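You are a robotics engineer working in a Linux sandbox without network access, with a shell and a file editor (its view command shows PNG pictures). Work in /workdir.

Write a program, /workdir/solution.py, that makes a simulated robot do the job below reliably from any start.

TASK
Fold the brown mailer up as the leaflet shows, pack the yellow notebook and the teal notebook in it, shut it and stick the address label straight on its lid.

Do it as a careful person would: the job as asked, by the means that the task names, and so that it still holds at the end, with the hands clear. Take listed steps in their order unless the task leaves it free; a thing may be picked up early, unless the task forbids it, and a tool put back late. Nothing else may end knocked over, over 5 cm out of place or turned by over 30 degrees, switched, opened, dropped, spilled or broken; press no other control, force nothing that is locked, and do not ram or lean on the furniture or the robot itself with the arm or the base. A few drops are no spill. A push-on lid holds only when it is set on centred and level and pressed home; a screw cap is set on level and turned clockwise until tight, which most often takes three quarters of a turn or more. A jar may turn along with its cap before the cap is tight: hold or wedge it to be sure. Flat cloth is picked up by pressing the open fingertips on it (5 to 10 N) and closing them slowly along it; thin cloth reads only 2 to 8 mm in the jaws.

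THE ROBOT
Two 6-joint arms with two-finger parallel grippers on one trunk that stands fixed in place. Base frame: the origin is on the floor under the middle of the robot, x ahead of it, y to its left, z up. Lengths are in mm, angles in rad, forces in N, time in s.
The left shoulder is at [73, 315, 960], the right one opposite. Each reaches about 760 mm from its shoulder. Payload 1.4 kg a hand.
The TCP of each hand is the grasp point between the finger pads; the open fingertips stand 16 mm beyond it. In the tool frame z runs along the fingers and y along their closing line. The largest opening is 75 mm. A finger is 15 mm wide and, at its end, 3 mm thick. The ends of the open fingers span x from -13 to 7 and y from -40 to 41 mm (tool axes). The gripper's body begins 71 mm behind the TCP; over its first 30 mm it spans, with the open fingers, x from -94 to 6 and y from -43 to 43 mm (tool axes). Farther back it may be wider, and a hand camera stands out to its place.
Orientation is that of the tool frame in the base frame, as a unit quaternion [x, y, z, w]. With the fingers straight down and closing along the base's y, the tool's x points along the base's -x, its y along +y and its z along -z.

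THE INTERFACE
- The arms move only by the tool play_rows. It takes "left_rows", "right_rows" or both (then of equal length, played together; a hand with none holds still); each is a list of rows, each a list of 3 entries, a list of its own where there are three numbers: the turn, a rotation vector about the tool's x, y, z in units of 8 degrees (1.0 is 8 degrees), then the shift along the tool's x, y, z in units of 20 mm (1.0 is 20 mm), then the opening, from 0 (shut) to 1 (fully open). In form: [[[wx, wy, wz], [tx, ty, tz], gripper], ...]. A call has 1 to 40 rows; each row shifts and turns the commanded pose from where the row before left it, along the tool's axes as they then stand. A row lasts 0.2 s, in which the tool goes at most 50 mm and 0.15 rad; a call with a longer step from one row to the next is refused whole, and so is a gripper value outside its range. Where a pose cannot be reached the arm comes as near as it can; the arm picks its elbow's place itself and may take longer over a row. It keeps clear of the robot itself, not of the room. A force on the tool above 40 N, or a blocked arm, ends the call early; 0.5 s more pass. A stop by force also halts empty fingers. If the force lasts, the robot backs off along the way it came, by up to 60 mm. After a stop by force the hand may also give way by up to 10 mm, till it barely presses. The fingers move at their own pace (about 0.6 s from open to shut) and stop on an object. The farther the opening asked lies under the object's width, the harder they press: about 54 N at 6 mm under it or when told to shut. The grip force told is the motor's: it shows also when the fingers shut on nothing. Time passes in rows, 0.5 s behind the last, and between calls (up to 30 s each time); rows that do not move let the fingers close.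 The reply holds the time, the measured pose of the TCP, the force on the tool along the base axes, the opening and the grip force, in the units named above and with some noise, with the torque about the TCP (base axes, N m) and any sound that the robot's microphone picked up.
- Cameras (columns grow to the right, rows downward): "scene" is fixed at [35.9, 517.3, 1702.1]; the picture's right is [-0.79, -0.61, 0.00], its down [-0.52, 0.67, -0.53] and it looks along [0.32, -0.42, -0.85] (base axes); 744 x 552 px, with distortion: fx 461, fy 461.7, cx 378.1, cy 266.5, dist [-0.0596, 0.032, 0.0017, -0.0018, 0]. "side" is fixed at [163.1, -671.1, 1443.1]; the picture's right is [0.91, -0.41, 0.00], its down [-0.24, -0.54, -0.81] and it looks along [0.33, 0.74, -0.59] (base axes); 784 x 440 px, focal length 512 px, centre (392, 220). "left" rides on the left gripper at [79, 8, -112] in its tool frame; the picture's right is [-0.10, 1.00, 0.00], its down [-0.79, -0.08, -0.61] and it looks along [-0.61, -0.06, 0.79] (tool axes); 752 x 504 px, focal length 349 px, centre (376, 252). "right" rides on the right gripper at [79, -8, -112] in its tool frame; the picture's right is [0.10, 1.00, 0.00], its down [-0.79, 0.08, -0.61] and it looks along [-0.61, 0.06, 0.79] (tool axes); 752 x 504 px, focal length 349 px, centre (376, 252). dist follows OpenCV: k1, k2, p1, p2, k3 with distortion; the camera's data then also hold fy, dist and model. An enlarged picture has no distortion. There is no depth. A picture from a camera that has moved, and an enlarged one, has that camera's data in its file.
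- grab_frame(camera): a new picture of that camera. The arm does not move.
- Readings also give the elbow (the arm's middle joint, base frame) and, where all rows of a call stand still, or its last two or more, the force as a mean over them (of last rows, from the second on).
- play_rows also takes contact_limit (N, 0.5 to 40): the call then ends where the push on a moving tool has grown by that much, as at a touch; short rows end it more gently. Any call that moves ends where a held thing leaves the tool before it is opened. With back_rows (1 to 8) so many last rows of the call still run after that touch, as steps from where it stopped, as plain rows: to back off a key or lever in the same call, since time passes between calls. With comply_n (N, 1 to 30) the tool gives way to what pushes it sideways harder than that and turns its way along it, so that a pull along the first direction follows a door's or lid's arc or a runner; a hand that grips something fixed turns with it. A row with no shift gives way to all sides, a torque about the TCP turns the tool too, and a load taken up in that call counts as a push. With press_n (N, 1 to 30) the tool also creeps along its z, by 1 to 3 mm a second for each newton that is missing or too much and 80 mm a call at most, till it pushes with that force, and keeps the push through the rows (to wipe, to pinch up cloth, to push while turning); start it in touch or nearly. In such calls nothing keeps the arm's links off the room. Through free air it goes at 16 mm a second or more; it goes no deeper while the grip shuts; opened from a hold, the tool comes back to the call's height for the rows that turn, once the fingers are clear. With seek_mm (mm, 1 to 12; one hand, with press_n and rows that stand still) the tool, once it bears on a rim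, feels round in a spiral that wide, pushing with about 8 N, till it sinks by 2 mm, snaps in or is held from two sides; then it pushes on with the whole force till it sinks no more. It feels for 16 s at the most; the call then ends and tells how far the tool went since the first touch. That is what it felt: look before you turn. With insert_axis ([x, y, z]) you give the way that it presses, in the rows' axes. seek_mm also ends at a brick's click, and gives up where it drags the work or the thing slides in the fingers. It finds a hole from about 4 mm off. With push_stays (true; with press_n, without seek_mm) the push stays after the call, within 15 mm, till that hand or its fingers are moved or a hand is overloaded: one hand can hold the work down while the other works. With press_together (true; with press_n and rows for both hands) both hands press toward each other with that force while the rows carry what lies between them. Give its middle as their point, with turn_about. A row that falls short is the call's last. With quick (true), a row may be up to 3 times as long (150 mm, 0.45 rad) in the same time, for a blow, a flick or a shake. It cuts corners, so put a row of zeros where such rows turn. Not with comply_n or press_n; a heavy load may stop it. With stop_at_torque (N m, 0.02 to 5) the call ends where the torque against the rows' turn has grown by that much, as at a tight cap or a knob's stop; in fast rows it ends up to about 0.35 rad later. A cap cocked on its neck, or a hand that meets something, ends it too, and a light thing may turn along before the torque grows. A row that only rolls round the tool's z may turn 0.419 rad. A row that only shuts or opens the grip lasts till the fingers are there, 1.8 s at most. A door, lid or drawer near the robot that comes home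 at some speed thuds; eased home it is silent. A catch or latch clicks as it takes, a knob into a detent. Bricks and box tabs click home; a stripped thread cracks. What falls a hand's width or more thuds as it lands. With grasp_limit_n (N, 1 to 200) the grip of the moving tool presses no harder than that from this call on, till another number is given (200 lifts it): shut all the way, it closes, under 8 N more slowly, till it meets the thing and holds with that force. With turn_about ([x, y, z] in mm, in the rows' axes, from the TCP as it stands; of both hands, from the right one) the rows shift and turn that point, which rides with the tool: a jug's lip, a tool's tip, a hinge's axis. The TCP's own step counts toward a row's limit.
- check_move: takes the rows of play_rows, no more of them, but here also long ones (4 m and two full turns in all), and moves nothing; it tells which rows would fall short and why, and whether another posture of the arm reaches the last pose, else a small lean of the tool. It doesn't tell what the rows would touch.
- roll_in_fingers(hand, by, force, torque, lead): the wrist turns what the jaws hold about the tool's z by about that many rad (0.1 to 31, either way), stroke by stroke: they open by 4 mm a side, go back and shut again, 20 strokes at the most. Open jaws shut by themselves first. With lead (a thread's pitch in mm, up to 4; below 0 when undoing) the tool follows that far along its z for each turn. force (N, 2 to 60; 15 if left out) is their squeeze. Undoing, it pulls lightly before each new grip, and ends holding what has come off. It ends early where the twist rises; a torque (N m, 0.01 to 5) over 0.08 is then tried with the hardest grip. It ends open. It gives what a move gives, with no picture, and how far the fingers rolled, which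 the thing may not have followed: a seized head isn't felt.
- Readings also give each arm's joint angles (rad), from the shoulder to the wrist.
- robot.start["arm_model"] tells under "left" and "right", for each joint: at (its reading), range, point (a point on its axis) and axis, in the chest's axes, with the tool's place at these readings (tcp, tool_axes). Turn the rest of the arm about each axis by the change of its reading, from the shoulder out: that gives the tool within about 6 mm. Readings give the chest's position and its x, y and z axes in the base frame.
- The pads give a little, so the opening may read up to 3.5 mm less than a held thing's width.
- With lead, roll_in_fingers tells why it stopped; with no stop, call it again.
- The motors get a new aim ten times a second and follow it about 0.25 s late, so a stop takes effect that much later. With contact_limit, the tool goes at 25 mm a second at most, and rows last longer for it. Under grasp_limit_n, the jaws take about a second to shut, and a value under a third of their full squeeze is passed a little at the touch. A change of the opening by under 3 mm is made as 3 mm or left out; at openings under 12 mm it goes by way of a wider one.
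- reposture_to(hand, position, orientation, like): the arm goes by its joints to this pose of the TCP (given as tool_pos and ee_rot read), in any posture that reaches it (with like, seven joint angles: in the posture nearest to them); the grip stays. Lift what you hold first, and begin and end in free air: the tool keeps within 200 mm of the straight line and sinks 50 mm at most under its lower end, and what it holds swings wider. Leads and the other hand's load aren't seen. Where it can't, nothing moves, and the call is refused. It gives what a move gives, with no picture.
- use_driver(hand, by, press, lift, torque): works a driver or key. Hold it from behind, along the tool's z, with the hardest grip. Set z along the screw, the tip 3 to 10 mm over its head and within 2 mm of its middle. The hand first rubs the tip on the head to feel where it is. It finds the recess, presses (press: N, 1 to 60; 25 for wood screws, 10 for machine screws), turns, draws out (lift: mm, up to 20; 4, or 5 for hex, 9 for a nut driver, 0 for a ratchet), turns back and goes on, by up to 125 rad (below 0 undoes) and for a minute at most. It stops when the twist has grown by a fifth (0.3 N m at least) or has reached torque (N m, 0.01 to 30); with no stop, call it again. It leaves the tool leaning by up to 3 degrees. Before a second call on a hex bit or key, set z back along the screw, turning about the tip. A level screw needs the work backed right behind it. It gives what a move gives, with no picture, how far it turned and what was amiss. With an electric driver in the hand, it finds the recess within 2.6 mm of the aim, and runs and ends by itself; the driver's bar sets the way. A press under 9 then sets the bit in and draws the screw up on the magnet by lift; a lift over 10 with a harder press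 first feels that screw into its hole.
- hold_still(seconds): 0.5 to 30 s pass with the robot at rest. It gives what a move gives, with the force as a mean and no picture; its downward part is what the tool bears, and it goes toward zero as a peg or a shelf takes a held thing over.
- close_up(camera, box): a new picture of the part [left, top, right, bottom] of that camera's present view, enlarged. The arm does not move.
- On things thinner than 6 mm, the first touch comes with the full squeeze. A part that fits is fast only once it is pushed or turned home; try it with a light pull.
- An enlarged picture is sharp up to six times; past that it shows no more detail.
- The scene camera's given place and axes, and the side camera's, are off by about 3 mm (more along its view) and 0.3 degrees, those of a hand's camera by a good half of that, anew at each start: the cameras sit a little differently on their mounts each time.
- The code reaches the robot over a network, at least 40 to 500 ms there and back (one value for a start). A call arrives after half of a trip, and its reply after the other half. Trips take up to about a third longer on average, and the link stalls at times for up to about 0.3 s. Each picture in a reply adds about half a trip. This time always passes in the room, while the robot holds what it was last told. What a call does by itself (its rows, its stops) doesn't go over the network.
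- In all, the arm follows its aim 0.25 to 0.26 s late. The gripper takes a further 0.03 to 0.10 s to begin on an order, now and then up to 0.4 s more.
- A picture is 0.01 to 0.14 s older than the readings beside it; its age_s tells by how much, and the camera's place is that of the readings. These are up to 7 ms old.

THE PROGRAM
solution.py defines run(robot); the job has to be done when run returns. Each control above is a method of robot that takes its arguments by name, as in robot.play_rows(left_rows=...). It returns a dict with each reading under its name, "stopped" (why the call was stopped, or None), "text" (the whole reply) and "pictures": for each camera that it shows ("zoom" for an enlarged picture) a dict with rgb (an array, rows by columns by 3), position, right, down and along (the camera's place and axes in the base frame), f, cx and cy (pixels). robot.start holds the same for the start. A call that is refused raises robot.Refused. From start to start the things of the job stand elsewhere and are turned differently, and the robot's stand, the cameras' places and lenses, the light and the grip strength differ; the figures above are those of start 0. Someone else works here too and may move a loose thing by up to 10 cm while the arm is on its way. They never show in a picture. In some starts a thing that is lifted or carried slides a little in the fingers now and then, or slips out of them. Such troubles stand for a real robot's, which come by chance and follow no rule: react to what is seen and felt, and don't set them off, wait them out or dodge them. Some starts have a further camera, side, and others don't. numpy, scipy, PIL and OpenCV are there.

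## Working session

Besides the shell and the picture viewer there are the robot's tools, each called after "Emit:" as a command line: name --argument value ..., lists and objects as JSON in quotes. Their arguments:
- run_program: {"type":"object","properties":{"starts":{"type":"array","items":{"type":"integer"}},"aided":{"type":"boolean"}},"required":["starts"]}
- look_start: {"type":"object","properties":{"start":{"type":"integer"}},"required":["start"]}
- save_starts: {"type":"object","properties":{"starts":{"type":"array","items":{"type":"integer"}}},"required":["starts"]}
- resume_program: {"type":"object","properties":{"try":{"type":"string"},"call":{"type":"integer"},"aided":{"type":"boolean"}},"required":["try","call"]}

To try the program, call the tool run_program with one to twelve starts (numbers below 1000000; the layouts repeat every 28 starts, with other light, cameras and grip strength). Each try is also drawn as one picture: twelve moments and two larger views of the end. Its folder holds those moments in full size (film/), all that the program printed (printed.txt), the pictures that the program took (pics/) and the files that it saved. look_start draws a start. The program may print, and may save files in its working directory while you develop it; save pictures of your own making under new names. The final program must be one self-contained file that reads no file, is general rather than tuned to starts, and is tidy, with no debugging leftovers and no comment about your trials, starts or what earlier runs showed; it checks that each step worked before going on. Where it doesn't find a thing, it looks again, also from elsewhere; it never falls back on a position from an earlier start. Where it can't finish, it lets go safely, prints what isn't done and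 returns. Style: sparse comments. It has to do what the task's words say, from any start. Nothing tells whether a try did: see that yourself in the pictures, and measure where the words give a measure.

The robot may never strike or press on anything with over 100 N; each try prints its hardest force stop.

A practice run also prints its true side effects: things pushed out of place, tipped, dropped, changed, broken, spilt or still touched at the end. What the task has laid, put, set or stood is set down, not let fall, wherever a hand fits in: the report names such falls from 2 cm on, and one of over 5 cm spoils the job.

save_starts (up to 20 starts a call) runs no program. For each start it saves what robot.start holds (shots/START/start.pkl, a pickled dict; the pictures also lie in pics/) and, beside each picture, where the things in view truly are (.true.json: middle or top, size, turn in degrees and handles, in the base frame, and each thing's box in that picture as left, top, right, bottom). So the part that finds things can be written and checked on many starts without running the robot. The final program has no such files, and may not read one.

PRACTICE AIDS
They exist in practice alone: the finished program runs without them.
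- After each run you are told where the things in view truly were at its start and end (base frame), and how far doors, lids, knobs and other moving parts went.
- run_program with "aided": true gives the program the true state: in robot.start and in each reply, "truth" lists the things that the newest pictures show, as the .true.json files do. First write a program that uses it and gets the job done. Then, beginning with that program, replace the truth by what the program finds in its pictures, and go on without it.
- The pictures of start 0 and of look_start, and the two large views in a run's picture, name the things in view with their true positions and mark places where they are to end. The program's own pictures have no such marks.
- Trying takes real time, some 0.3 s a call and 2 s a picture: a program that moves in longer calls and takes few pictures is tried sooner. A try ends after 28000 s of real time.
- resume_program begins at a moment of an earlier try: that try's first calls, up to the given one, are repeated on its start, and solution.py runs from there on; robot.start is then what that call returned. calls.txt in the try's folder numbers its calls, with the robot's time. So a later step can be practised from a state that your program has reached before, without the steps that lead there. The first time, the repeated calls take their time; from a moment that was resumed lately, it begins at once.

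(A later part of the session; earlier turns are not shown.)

```bash
cd /workdir && ls && wc -l *.py
```

```text
arm.py
cal22.py
core.py
dev.py
e1.py
e10.py
e2.py
e3.py
e4.py
e5.py
e6.py
e7.py
e8.py
e9.py
exp.py
geo0.py
mk.sh
model.py
n.sh
off.py
pics
runs
shots
show.py
solid.py
solution.py
start0
t1.py
t10.py
t11.py
t2.py
t3.py
t4.py
t5.py
t6.py
t7.py
t8.py
t9.py
ut.py
v
vis.py
  166 arm.py
    1 cal22.py
  105 core.py
   14 dev.py
   34 e1.py
   26 e10.py
   44 e2.py
   13 e3.py
   28 e4.py
   26 e5.py
   27 e6.py
   24 e7.py
   33 e8.py
   28 e9.py
   47 exp.py
   20 geo0.py
   37 model.py
   48 off.py
   12 show.py
   85 solid.py
  594 solution.py
   11 t1.py
    9 t10.py
   11 t11.py
   34 t2.py
   30 t3.py
   11 t4.py
   26 t5.py
   19 t6.py
   27 t7.py
   15 t8.py
   22 t9.py
   40 ut.py
  113 vis.py
 1780 total
```

```bash
cd /workdir && cat core.py model.py vis.py
```

```text
import numpy as np
import cv2
from scipy.spatial import ConvexHull
from scipy.spatial.transform import Rotation as Rot

np.set_printoptions(precision=1, suppress=True, linewidth=200)
HANDS = ('left', 'right')
X, Y, Z = np.eye(3)
TIP = np.array([0, 0, 16.])


def unit(v):
    v = np.asarray(v, float)
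    return v / np.linalg.norm(v)


def rot(v):
    return cv2.Rodrigues(np.asarray(v, float))[0]


def rotvec(R):
    return Rot.from_matrix(R).as_rotvec()


def pose(R=None, p=None):
    T = np.eye(4)
    if R is not None:
        T[:3, :3] = R
    if p is not None:
        T[:3, 3] = p
    return T


def inv(T):
    return pose(T[:3, :3].T, -T[:3, :3].T @ T[:3, 3])


def apply(T, P):
    return np.asarray(P, float) @ T[:3, :3].T + T[:3, 3]


def hinge(point, axis, angle):
    R = rot(np.asarray(axis, float) * angle)
    return pose(R, point - R @ point)


def aim(z, x):
    """Tool orientation with the fingers along z and the camera side toward x."""
    z = unit(z)
    x = unit(x - np.dot(x, z) * z)
    return np.column_stack([x, np.cross(z, x), z])


def blend(A, B, s):
    return pose(A[:3, :3] @ rot(s * rotvec(A[:3, :3].T @ B[:3, :3])), A[:3, 3] + s * (B[:3, 3] - A[:3, 3]))


def wrap(a):
    return (a + np.pi) % (2 * np.pi) - np.pi


class Chain:
    """Kinematics of one arm; joint vectors have six entries."""
    REST = np.array([0, 0, np.pi / 2, np.pi / 2, np.pi / 2, 0])
    LO = np.array([-2.583, -1.536, 0.035, -1.536, 0.035, -2.059])
    HI = np.array([3.019, 2.059, 3.054, 1.536, 3.107, 2.059])

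    def __init__(self, hand):
        s = self.s = 1 if hand == 'left' else -1
        self.base = np.array([60., 300 * s, 960])
        self.points = self.base + np.array([[0, 0, 0], [20, 0, 0], [20, 0, 264], [265, 0, 324], [265, 0, 250], [265, 0, 250.]])
        self.axes = np.array([-s * Z, Y, Y, Y, s * X, s * Z])
        self.tool = pose(np.diag([-1., 1, -1]), self.base + [221, 0, 83.7])

    def links(self, q):
        T, out = np.eye(4), []
        for p, a, d in zip(self.points, self.axes, q - self.REST):
            T = T @ hinge(p, a, d)
            out.append(T)
        return out

    def fk(self, q):
        return self.links(q)[-1] @ self.tool

    def ik(self, T):
        x, z = T[:3, 0], T[:3, 2]
        w = T[:3, 3] - 166.3 * z - 44 * x - self.base
        az = np.arctan2(w[1], w[0])
        e, n = np.array([np.cos(az), np.sin(az), 0]), np.array([-np.sin(az), np.cos(az), 0])
        pitch = np.arctan2(-z @ e, -z[2])
        side = np.arcsin(np.clip(z @ n, -1, 1))
        r, h = w @ e + 74 * np.sin(pitch) - 20, w[2] + 74 * np.cos(pitch)
        a, b, d = 264., np.hypot(245, 60), np.hypot(r, h)
        bend = np.arccos(np.clip((d * d - a * a - b * b) / (2 * a * b), -1, 1))
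        q2 = np.arctan2(r, h) - np.arctan2(b * np.sin(bend), a + b * np.cos(bend))
        q3 = bend + np.arctan2(60, 245)
        q = np.array([-self.s * az, q2, q3, wrap(pitch + np.pi - q2 - q3), np.pi / 2 + self.s * side, 0])
        R = self.fk(q)[:3, :3]
        q[5] = -self.s * np.arctan2(x @ R[:, 1], x @ R[:, 0])
        return q, d - (a + b)

    def margin(self, T):
        """Least distance to a joint's end in rad; negative where the pose is out of reach."""
        q, over = self.ik(T)
        return min(np.min(q - self.LO), np.min(self.HI - q), -over / 100)


def _mirror(pts):
    return [(-x, y) for x, y in pts[::-1]]


def _panels():
    """name: (parent, a point of the crease, its axis, outline), in the flat blank's frame; z = 0 is mid card."""
    arc = [(82.5 - 22 + 22 * np.cos(a), 253 + 22 * np.sin(a)) for a in np.linspace(0, np.pi / 2, 5)]
    notch = [(11 * np.cos(a), -110.5 + 11 * np.sin(a)) for a in np.linspace(np.pi, 0, 7)]
    P = {'floor': (None, None, None, [(-98.2, -62.5), (98.2, -62.5), (98.2, 62.5), (-98.2, 62.5)]),
         'front': ('floor', (0, -62.5), -X, [(-95, -110.5)] + notch + [(95, -110.5), (95, -62.5), (-95, -62.5)]),
         'back': ('floor', (0, 62.5), X, [(-95, 62.5), (95, 62.5), (95, 110.5), (-95, 110.5)]),
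         'lid': ('back', (0, 110.5), X, [(-87.3, 110.5), (87.3, 110.5), (87.3, 232), (-87.3, 232)]),
         'tuck': ('lid', (0, 232), X, [(-82.5, 232), (82.5, 232)] + arc + _mirror(arc))}
    ear = [(95, 65.7), (149.5, 65.7), (153.5, 69.7), (153.5, 93), (128.5, 106.5), (95, 109)]
    side = {'fear': ('front', 95, [(x, -y) for x, y in ear[::-1]]),
            'bear': ('back', 95, ear),
            'outer': ('floor', 98.2, [(98.2, -64), (146.2, -64), (146.2, 64), (98.2, 64)]),
            'top': ('outer', 146.2, [(146.2, -60), (153, -60), (153, 60), (146.2, 60)]),
            'inner': ('top', 153, [(153, -59.7), (199.2, -57), (199.2, 57), (153, 59.7)]),
            'wing': ('lid', 87.3, [(87.3, 113), (94, 114.5), (101, 119.5), (110, 131), (119, 146.5), (126.4, 165),
                                   (126.4, 212), (87.3, 225.5)])}
    for s, tag in ((1, 'R'), (-1, 'L')):
        for name, (parent, x, pts) in side.items():
            P[name + tag] = (parent + tag if parent in side else parent, (s * x, 0), -s * Y, pts if s > 0 else _mirror(pts))
    return {k: (a, b and np.array([*b, 0.]), c, np.array([(x, y, 0.) for x, y in d])) for k, (a, b, c, d) in P.items()}


PANELS = _panels()


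def panel_poses(B, angles):
    out = {}
    for name, (parent, point, axis, _) in PANELS.items():
        out[name] = B if parent is None else out[parent] @ hinge(point, axis, np.radians(angles.get(name, 0)))
    return out


class View:
    """One picture with its camera; T is the camera's pose (right, down, along)."""

    def __init__(self, pic):
        self.rgb = np.asarray(pic['rgb'], np.float32)
        U, _, V = np.linalg.svd(np.column_stack([pic['right'], pic['down'], pic['along']]))
        self.T = pose(U @ V, pic['position'])
        self.f = np.array([pic['f'], pic.get('fy') or pic['f']])
        self.c = np.array([pic['cx'], pic['cy']]) - 0.5
        self.dist = pic.get('dist')
        self.h, self.w = self.rgb.shape[:2]
        self.balance()

    def balance(self):
        px = self.rgb[::4, ::4].reshape(-1, 3)
        hi, lo = px.max(1), px.min(1)
        grey = px[(hi - lo < 0.24 * hi) & (hi > 70) & (hi < 250)]
        gain = np.ones(3)
        if len(grey) > 200:
            grey = grey[grey[:, 1] > np.percentile(grey[:, 1], 40)]
            gain = np.median(grey[:, 1:2] / grey, axis=0)
        self.rgb = self.rgb * gain.astype(np.float32)
        r, g, b = cv2.GaussianBlur(self.rgb, (0, 0), 0.7).transpose(2, 0, 1)
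        self.warm, self.light = r - b, (r + g + b) / 3
        self.card = (r - b > 0.24 * r) & (r - b < 0.66 * r) & (g > 0.62 * r) & (g < 0.9 * r) & (r > 45)

    def project(self, P, T=None):
        T = self.T if T is None else T
        C = (np.asarray(P, float) - T[:3, 3]) @ T[:3, :3]
        xy = C[..., :2] / np.maximum(C[..., 2:], 1)
        if self.dist is not None:
            k1, k2, p1, p2, k3 = self.dist
            x, y = xy[..., 0], xy[..., 1]
            r2 = x * x + y * y
            g = 1 + k1 * r2 + k2 * r2 ** 2 + k3 * r2 ** 3
            xy = np.stack([x * g + 2 * p1 * x * y + p2 * (r2 + 2 * x * x), y * g + p1 * (r2 + 2 * y * y) + 2 * p2 * x * y], -1)
        return xy * self.f + self.c

    def inside(self, uv, pad=0):
        return (uv[..., 0] >= pad) & (uv[..., 0] < self.w - 1 - pad) & (uv[..., 1] >= pad) & (uv[..., 1] < self.h - 1 - pad)


def sample(image, uv, border=0):
    uv = np.clip(uv, -1e4, 1e4).astype(np.float32)
    flat = uv.reshape(-1, uv.shape[-2], 2) if uv.ndim > 2 else uv[None]
    out = cv2.remap(image.astype(np.float32), flat[..., 0], flat[..., 1], cv2.INTER_LINEAR, borderValue=(border,) * 4)
    return out.reshape(uv.shape[:-1] + image.shape[2:])


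def nudge(T, d):
    """T turned by d[:3] (rad) and shifted by d[3:] (mm), both in its own axes."""
    return T @ pose(rot(d[:3]), d[3:])


def solve(residual, x, steps, prior=None, scale=1.0, rounds=3):
    """Robust Gauss-Newton; prior is (mean, sigma). Returns the estimate and its information matrix."""
    x = np.array(x, float)
    mean, sigma = prior if prior is not None else (x.copy(), np.asarray(steps) * 1e4)
    for _ in range(rounds):
        r = residual(x)
        J = np.column_stack([(residual(x + e * s) - r) / s for e, s in zip(np.eye(len(x)), steps)])
        w = 1 / (1 + (r / scale) ** 2) ** 2 / scale ** 2
        H = J.T @ (J * w[:, None]) + np.diag(1 / np.asarray(sigma) ** 2)
        x -= np.linalg.solve(H, J.T @ (w * r) + (x - mean) / np.asarray(sigma) ** 2)
    return x, H


def _cut_edges(step=4.0):
    """Points on the cut edges of each panel, with the outward direction there."""
    out = {}
    for name, (_, _, _, poly) in PANELS.items():
        pts, nrm = [], []
        for a, b in zip(poly, np.roll(poly, -1, 0)):
            L = np.linalg.norm(b - a)
            n = np.cross((b - a) / L, Z)
            k = max(1, int(L / step))
            for p in a + (b - a) * (np.arange(k)[:, None] + 0.5) / k:
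                probe = tuple((p + 0.6 * n)[:2])
                if all(cv2.pointPolygonTest(o[3][:, :2].astype(np.float32), probe, False) < 0 for o in PANELS.values()):
                    pts.append(p)
                    nrm.append(n)
        out[name] = (np.reshape(pts, (-1, 3)), np.reshape(nrm, (-1, 3)))
    return out


CUT = _cut_edges()


def _flat_outline():
    P = np.vstack([c[0] for c in CUT.values()])
    N = np.vstack([c[1] for c in CUT.values()])
    ax, ay = np.abs(P[:, 0]), np.abs(P[:, 1])
    keep = ~((ax < 150) & (ay > 61) & (ay < 67)) & ~((ax > 198) & (np.abs(ay - 33) < 14))
    return P[keep] + 1.5 * Z, N[keep]


FLAT, FLAT_OUT = _flat_outline()


def find_edges(view, signal, uv, normal, reach, least):
    """Offsets along the normals (px) of the steepest fall of signal, and whether there is one."""
    t = np.arange(-reach - 1, reach + 1.1, 0.5 if reach < 8 else 1.0)
    line = uv[:, None] + t[None, :, None] * normal[:, None]
    v = sample(signal, line)
    fall = (v[:, :-2] - v[:, 2:]) / (t[2] - t[0])
    fall[(sample(view.hidden, line[:, 1:-1], 1) > 0.01)] = 0
    i = np.argmax(fall * (1 - 0.5 * (t[1:-1] / (reach + 1)) ** 2), 1).clip(1, fall.shape[1] - 2)
    k = np.arange(len(uv))
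    a, b, c = fall[k, i - 1], fall[k, i], fall[k, i + 1]
    shift = np.clip((a - c) / np.minimum(a - 2 * b + c, -1e-6) / 2, -1, 1)
    return t[1:-1][i] + shift * (t[1] - t[0]), (b > least) & (a != 0) & (c != 0)
```

```bash
cd /workdir && cat arm.py solid.py
```

```text
class Arm(Chain):
    """An arm with a model of how its true pose differs from its readings."""
    MASS = np.array([0, 1.47, 0.98, 0.47, 0.4, 0.65])
    CENTRES = np.array([[0, 0, 0], [20, 0, 132], [142, 0, 318], [285, 0, 270], [265, 0, 240], [262, 0, 175.]])
    FLEX = np.radians([0, 0.07, 0.08, 0.38, 0.9, 0])
    PLAY = np.radians([0.135, 0.02, 0, 0, 0, 0.035])
    STIFF = np.array([80, 80, 80, 10, 10, 10.])
    DRAG = np.radians([0.17, 0.35, 0.25, 0.15, 0.2, 0.22])
    SIGMA = np.r_[np.radians([1.2, 1, 1, 2.5, 2.5, 2.5, 1.2, 1.2, 0.01]), 6, 6, 4, np.radians([0.15] * 3), 2, 2, 2]

    def __init__(self, hand, reading):
        super().__init__(hand)
        self.hand = hand
        self.errors = np.zeros(18)
        self.way = np.zeros(6)
        self.q = None
        self.update(reading)
        self.cmd, self.grip, self.push, self.lead = self.read.copy(), 1.0, np.zeros(3), np.zeros(6)
        self.goal = None
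        self.mount = inv(self.read) @ View(reading['pictures'][hand]).T

    def update(self, reading):
        h = self.hand
        self.read = pose(Rot.from_quat(reading[h + '_ee_rot']).as_matrix(), reading[h + '_tool_pos'])
        self.width, self.force = reading[h + '_gripper_width'], np.array(reading[h + '_wrist_force'])
        q = self.ik(self.read)[0]
        if self.q is not None:
            self.way = np.clip(self.way + (q - self.q) / 0.003, -1, 1)
        self.q = q

    def sag(self, q):
        links = np.array(self.links(q))
        R, t = links[:, :3, :3], links[:, :3, 3]
        at = np.einsum('nij,nj->ni', R, self.points) + t
        centres = np.einsum('nij,nj->ni', R, self.base + self.CENTRES) + t
        mass = np.cumsum(self.MASS[::-1])[::-1]
        moment = np.cumsum((centres * self.MASS[:, None])[::-1], 0)[::-1] - mass[:, None] * at
        return self.FLEX * 9.81e-3 * (np.cross(moment, -Z) * np.einsum('nij,nj->ni', R, self.axes)).sum(1)

    def stand(self, errors):
        return nudge(pose(None, self.base), errors[6:12]) @ pose(None, -self.base)

    def loaded(self):
        return self.q + self.sag(self.q) - self.PLAY * self.way

    def true(self, q=None, errors=None):
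        """The tool's true pose for loaded joint angles (the present ones if none are given)."""
        e = self.errors if errors is None else errors
        return self.stand(e) @ self.fk((self.loaded() if q is None else q) + e[:6])

    def camera(self, q=None, errors=None):
        return nudge(self.true(q, errors) @ self.mount, (self.errors if errors is None else errors)[12:])

    def joints_for(self, T):
        q = self.ik(inv(self.stand(self.errors)) @ T)[0] - self.errors[:6]
        return q - self.sag(q)

    def command(self, q, push, lead):
        """The pose to command so that the joints come to q while the fingertips push with a force."""
        q = q + self.DRAG * lead
        if push.any():
            links = self.links(q)
            tip = apply(links[-1] @ self.tool, TIP)
            torque = [np.cross(T[:3, :3] @ a, tip - apply(T, p)) @ push / 1000 for T, a, p in zip(links, self.axes, self.points)]
            q = q + (1 / self.STIFF + self.FLEX) * torque
        return self.fk(q)

    def slack(self, T):
        T = inv(self.stand(self.errors)) @ T
        q, over = self.ik(T)
        q = q - self.errors[:6]
        return min(np.min(q - self.LO), np.min(self.HI - q), q[2] - 0.55, -over / 100 + 0.5)


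class Rig:
    """Moves both arms along paths of true poses."""

    def __init__(self, robot):
        self.robot, self.reply = robot, robot.start
        self.arms = {h: Arm(h, robot.start) for h in HANDS}

    def __getitem__(self, hand):
        return self.arms[hand]

    def send(self, aims, **options):
        """aims: per hand, one (commanded pose, opening) for each row."""
        n = len(next(iter(aims.values())))
        for i in range(0, n, 40):
            rows = {}
            for h, seq in aims.items():
                arm, rows[h + '_rows'] = self[h], []
                for T, g in seq[i:i + 40]:
                    D = inv(arm.cmd) @ T
                    rows[h + '_rows'].append([(rotvec(D[:3, :3]) / np.radians(8)).tolist(), (D[:3, 3] / 20).tolist(), float(g)])
                    arm.cmd, arm.grip = T, g
            self.take(self.robot.play_rows(**rows, **options))
            if self.reply['stopped']:
                for h in aims:
                    self[h].cmd = self[h].read.copy()
                return False
        return True

    def take(self, reply):
        self.reply = reply
        for arm in self.arms.values():
            arm.update(reply)

    def drive(self, plans, rest=0, **options):
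        """plans: per hand, one (joint angles, opening, push) for each row."""
        aims = {}
        for h, plan in plans.items():
            arm, aims[h] = self[h], []
            before = arm.q
            for q, opening, push in plan:
                arm.lead = np.clip(arm.lead + (q - before) / 0.003, -1, 1)
                aims[h].append((arm.command(q, push, arm.lead), opening))
                before, arm.push = q, push
            aims[h] += aims[h][-1:] * rest
        done = self.send(aims, **options)
        if not done:
            for h in plans:
                self[h].goal, self[h].push = None, np.zeros(3)
        return done

    def follow(self, paths, step=12.0, turn=0.1, rest=0, **options):
        """paths: per hand, equally many stations (true pose[, opening[, push]]); the way between them is straight."""
        now = {h: (self[h].true() if self[h].goal is None else self[h].goal, self[h].grip, self[h].push) for h in paths}
        plans = {h: [] for h in paths}
        for stations in zip(*paths.values()):
            goal = {}
            for h, s in zip(paths, stations):
                s = (s if isinstance(s, tuple) else (s,)) + (None, None)
                goal[h] = tuple(old if new is None else np.asarray(new, float) for old, new in zip(now[h], s))
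            n = 1
            for h in paths:
                D = inv(now[h][0]) @ goal[h][0]
                n = max(n, np.linalg.norm(D[:3, 3]) / step, np.linalg.norm(rotvec(D[:3, :3])) / turn,
                        np.linalg.norm(goal[h][2] - now[h][2]) / 4)
            n = int(np.ceil(n - 1e-3))
            for h in paths:
                (A, ga, fa), (B, gb, fb) = now[h], goal[h]
                plans[h] += [(self[h].joints_for(blend(A, B, s)), ga + (gb - ga) * s, fa + (fb - fa) * s) for s in np.arange(1, n + 1) / n]
            now = goal
        for h in paths:
            self[h].goal = now[h][0]
        return self.drive(plans, rest, **options)

    def go(self, hand, *stations, **options):
        return self.follow({hand: stations}, **options)

    def swing(self, goals, rest=0):
        """Through free air by the joints; goals: per hand, (true pose, opening)."""
        ends = {h: (self[h].ik(self[h].cmd)[0], self[h].joints_for(T)) for h, (T, _) in goals.items()}
        n = 1
        for h, (a, b) in ends.items():
            self[h].goal = goals[h][0]
            way = [self[h].fk(a + (b - a) * s) for s in np.linspace(0, 1, 9)]
            for A, B in zip(way, way[1:]):
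                D = inv(A) @ B
                n = max(n, int(np.ceil(8 * max(np.linalg.norm(D[:3, 3]) / 34, np.linalg.norm(rotvec(D[:3, :3])) / 0.125))))
        return self.drive({h: [(a + (b - a) * k / n, goals[h][1], np.zeros(3)) for k in range(1, n + 1)] for h, (a, b) in ends.items()}, rest)

    def jaws(self, hand, opening, **options):
        return self.send({hand: [(self[hand].cmd, opening)]}, **options)


class Solid:
    """A convex body: its faces, and points along its edges."""

    def __init__(self, corners, step=9.0):
        corners = np.asarray(corners, float)
        hull = ConvexHull(corners)
        self.corners = corners[hull.vertices]
        self.faces = np.unique(np.round(hull.equations, 4), axis=0)
        points = [self.corners]
        for i, (tri, near) in enumerate(zip(hull.simplices, hull.neighbors)):
            for k, j in enumerate(near):
                if j > i and hull.equations[i, :3] @ hull.equations[j, :3] < 0.999:
                    a, b = corners[np.delete(tri, k)]
                    points.append(np.linspace(a, b, int(np.linalg.norm(b - a) / step) + 2)[1:-1])
        self.points = np.vstack(points)
        self.centre = (corners.min(0) + corners.max(0)) / 2
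        self.radius = np.linalg.norm(corners - self.centre, axis=1).max()

    def distance(self, P):
        return (P @ self.faces[:, :3].T + self.faces[:, 3]).max(-1)


def block(xs, ys, zs, step=14.0):
    return Solid([(x, y, z) for x in xs for y in ys for z in zs], step)


def drum(a, b, r):
    a, b = np.array(a, float), np.array(b, float)
    u = unit(np.cross(b - a, [0.3, 0.5, 0.8]))
    v = np.cross(unit(b - a), u)
    return Solid([p + r * (u * np.cos(t) + v * np.sin(t)) for p in (a, b) for t in np.arange(10) * np.pi / 5], 25)


def _finger(s):
    cuts = [(16, -6, 3.0), (-12, -31, 6.5), (-45, -64, 20.5), (-56, -93, 23.5), (-70, -93, 23.5)]
    return [Solid([(x, s * y, z) for z, x0, t in pair for x in (x0, 6.5) for y in (0, t)], 5 + 3 * i)
            for i, pair in enumerate(zip(cuts, cuts[1:]))]


FINGERS = {s: _finger(s) for s in (1, -1)}
PALM = [block((-94, 6.5), (-43, 43), (-92, -64)), drum((-44, 0, -92), (-44, 0, -200), 31), block((-94, -70), (-15, 15), (-111, -92))]
CAMERA = {s: [block((70, 101), (8 * s - 13, 8 * s + 13), (-139, -106)), block((-16, 72), (8 * s - 6, 8 * s + 6), (-131, -119))] for s in (1, -1)}
WRIST = [drum((280, 0, 250), (358, 0, 250), 36), drum((265, -38, 324), (265, 38, 324), 36), block((265, 345), (-32, 32), (260, 345), 25)]
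FOREARM = block((10, 250), (-32, 32), (285, 358), 25)


def hand_solids(arm, T, opening, q=None):
    """The hand at true pose T, with its wrist and forearm, as (solid, pose) pairs."""
    parts = [(f, T @ pose(None, [0, s * 37.5 * opening, 0])) for s in (1, -1) for f in FINGERS[s]]
    parts += [(p, T) for p in PALM + CAMERA[arm.s]]
    links = arm.links(arm.ik(T)[0] if q is None else q)
    at = pose(None, arm.base)
    return parts + [(w, links[3] @ at) for w in WRIST] + [(FOREARM, links[2] @ at)]


def gap(first, second, far=40.0):
    """About the least distance between two sets of (solid, pose); far if it is more than that."""
    if not first or not second:
        return far
    ca, cb = (np.array([T[:3, :3] @ s.centre + T[:3, 3] for s, T in parts]) for parts in (first, second))
    apart = np.linalg.norm(ca[:, None] - cb, axis=2) - np.add.outer([s.radius for s, _ in first], [s.radius for s, _ in second])
    for k in np.argsort(apart, axis=None):
        i, j = divmod(k, len(second))
        if apart[i, j] >= far:
            break
        (a, A), (b, B) = first[i], second[j]
        D = inv(B) @ A
        far = min(far, b.distance(apply(D, a.points)).min(), a.distance(apply(inv(D), b.points)).min())
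    return far


def lowest(parts):
    return min((s.corners @ T[2, :3]).min() + T[2, 3] for s, T in parts)


CARD = {k: Solid([p + d * Z for p in v[3] for d in (-1.5, 1.5)], 6) for k, v in PANELS.items()}


def card_solids(B, angles, skip=()):
    return [(CARD[k], T) for k, T in panel_poses(B, angles).items() if k not in skip]


STAND = [(block((-100, 160), (-420, 420), (833, 893), 30), np.eye(4))]
```

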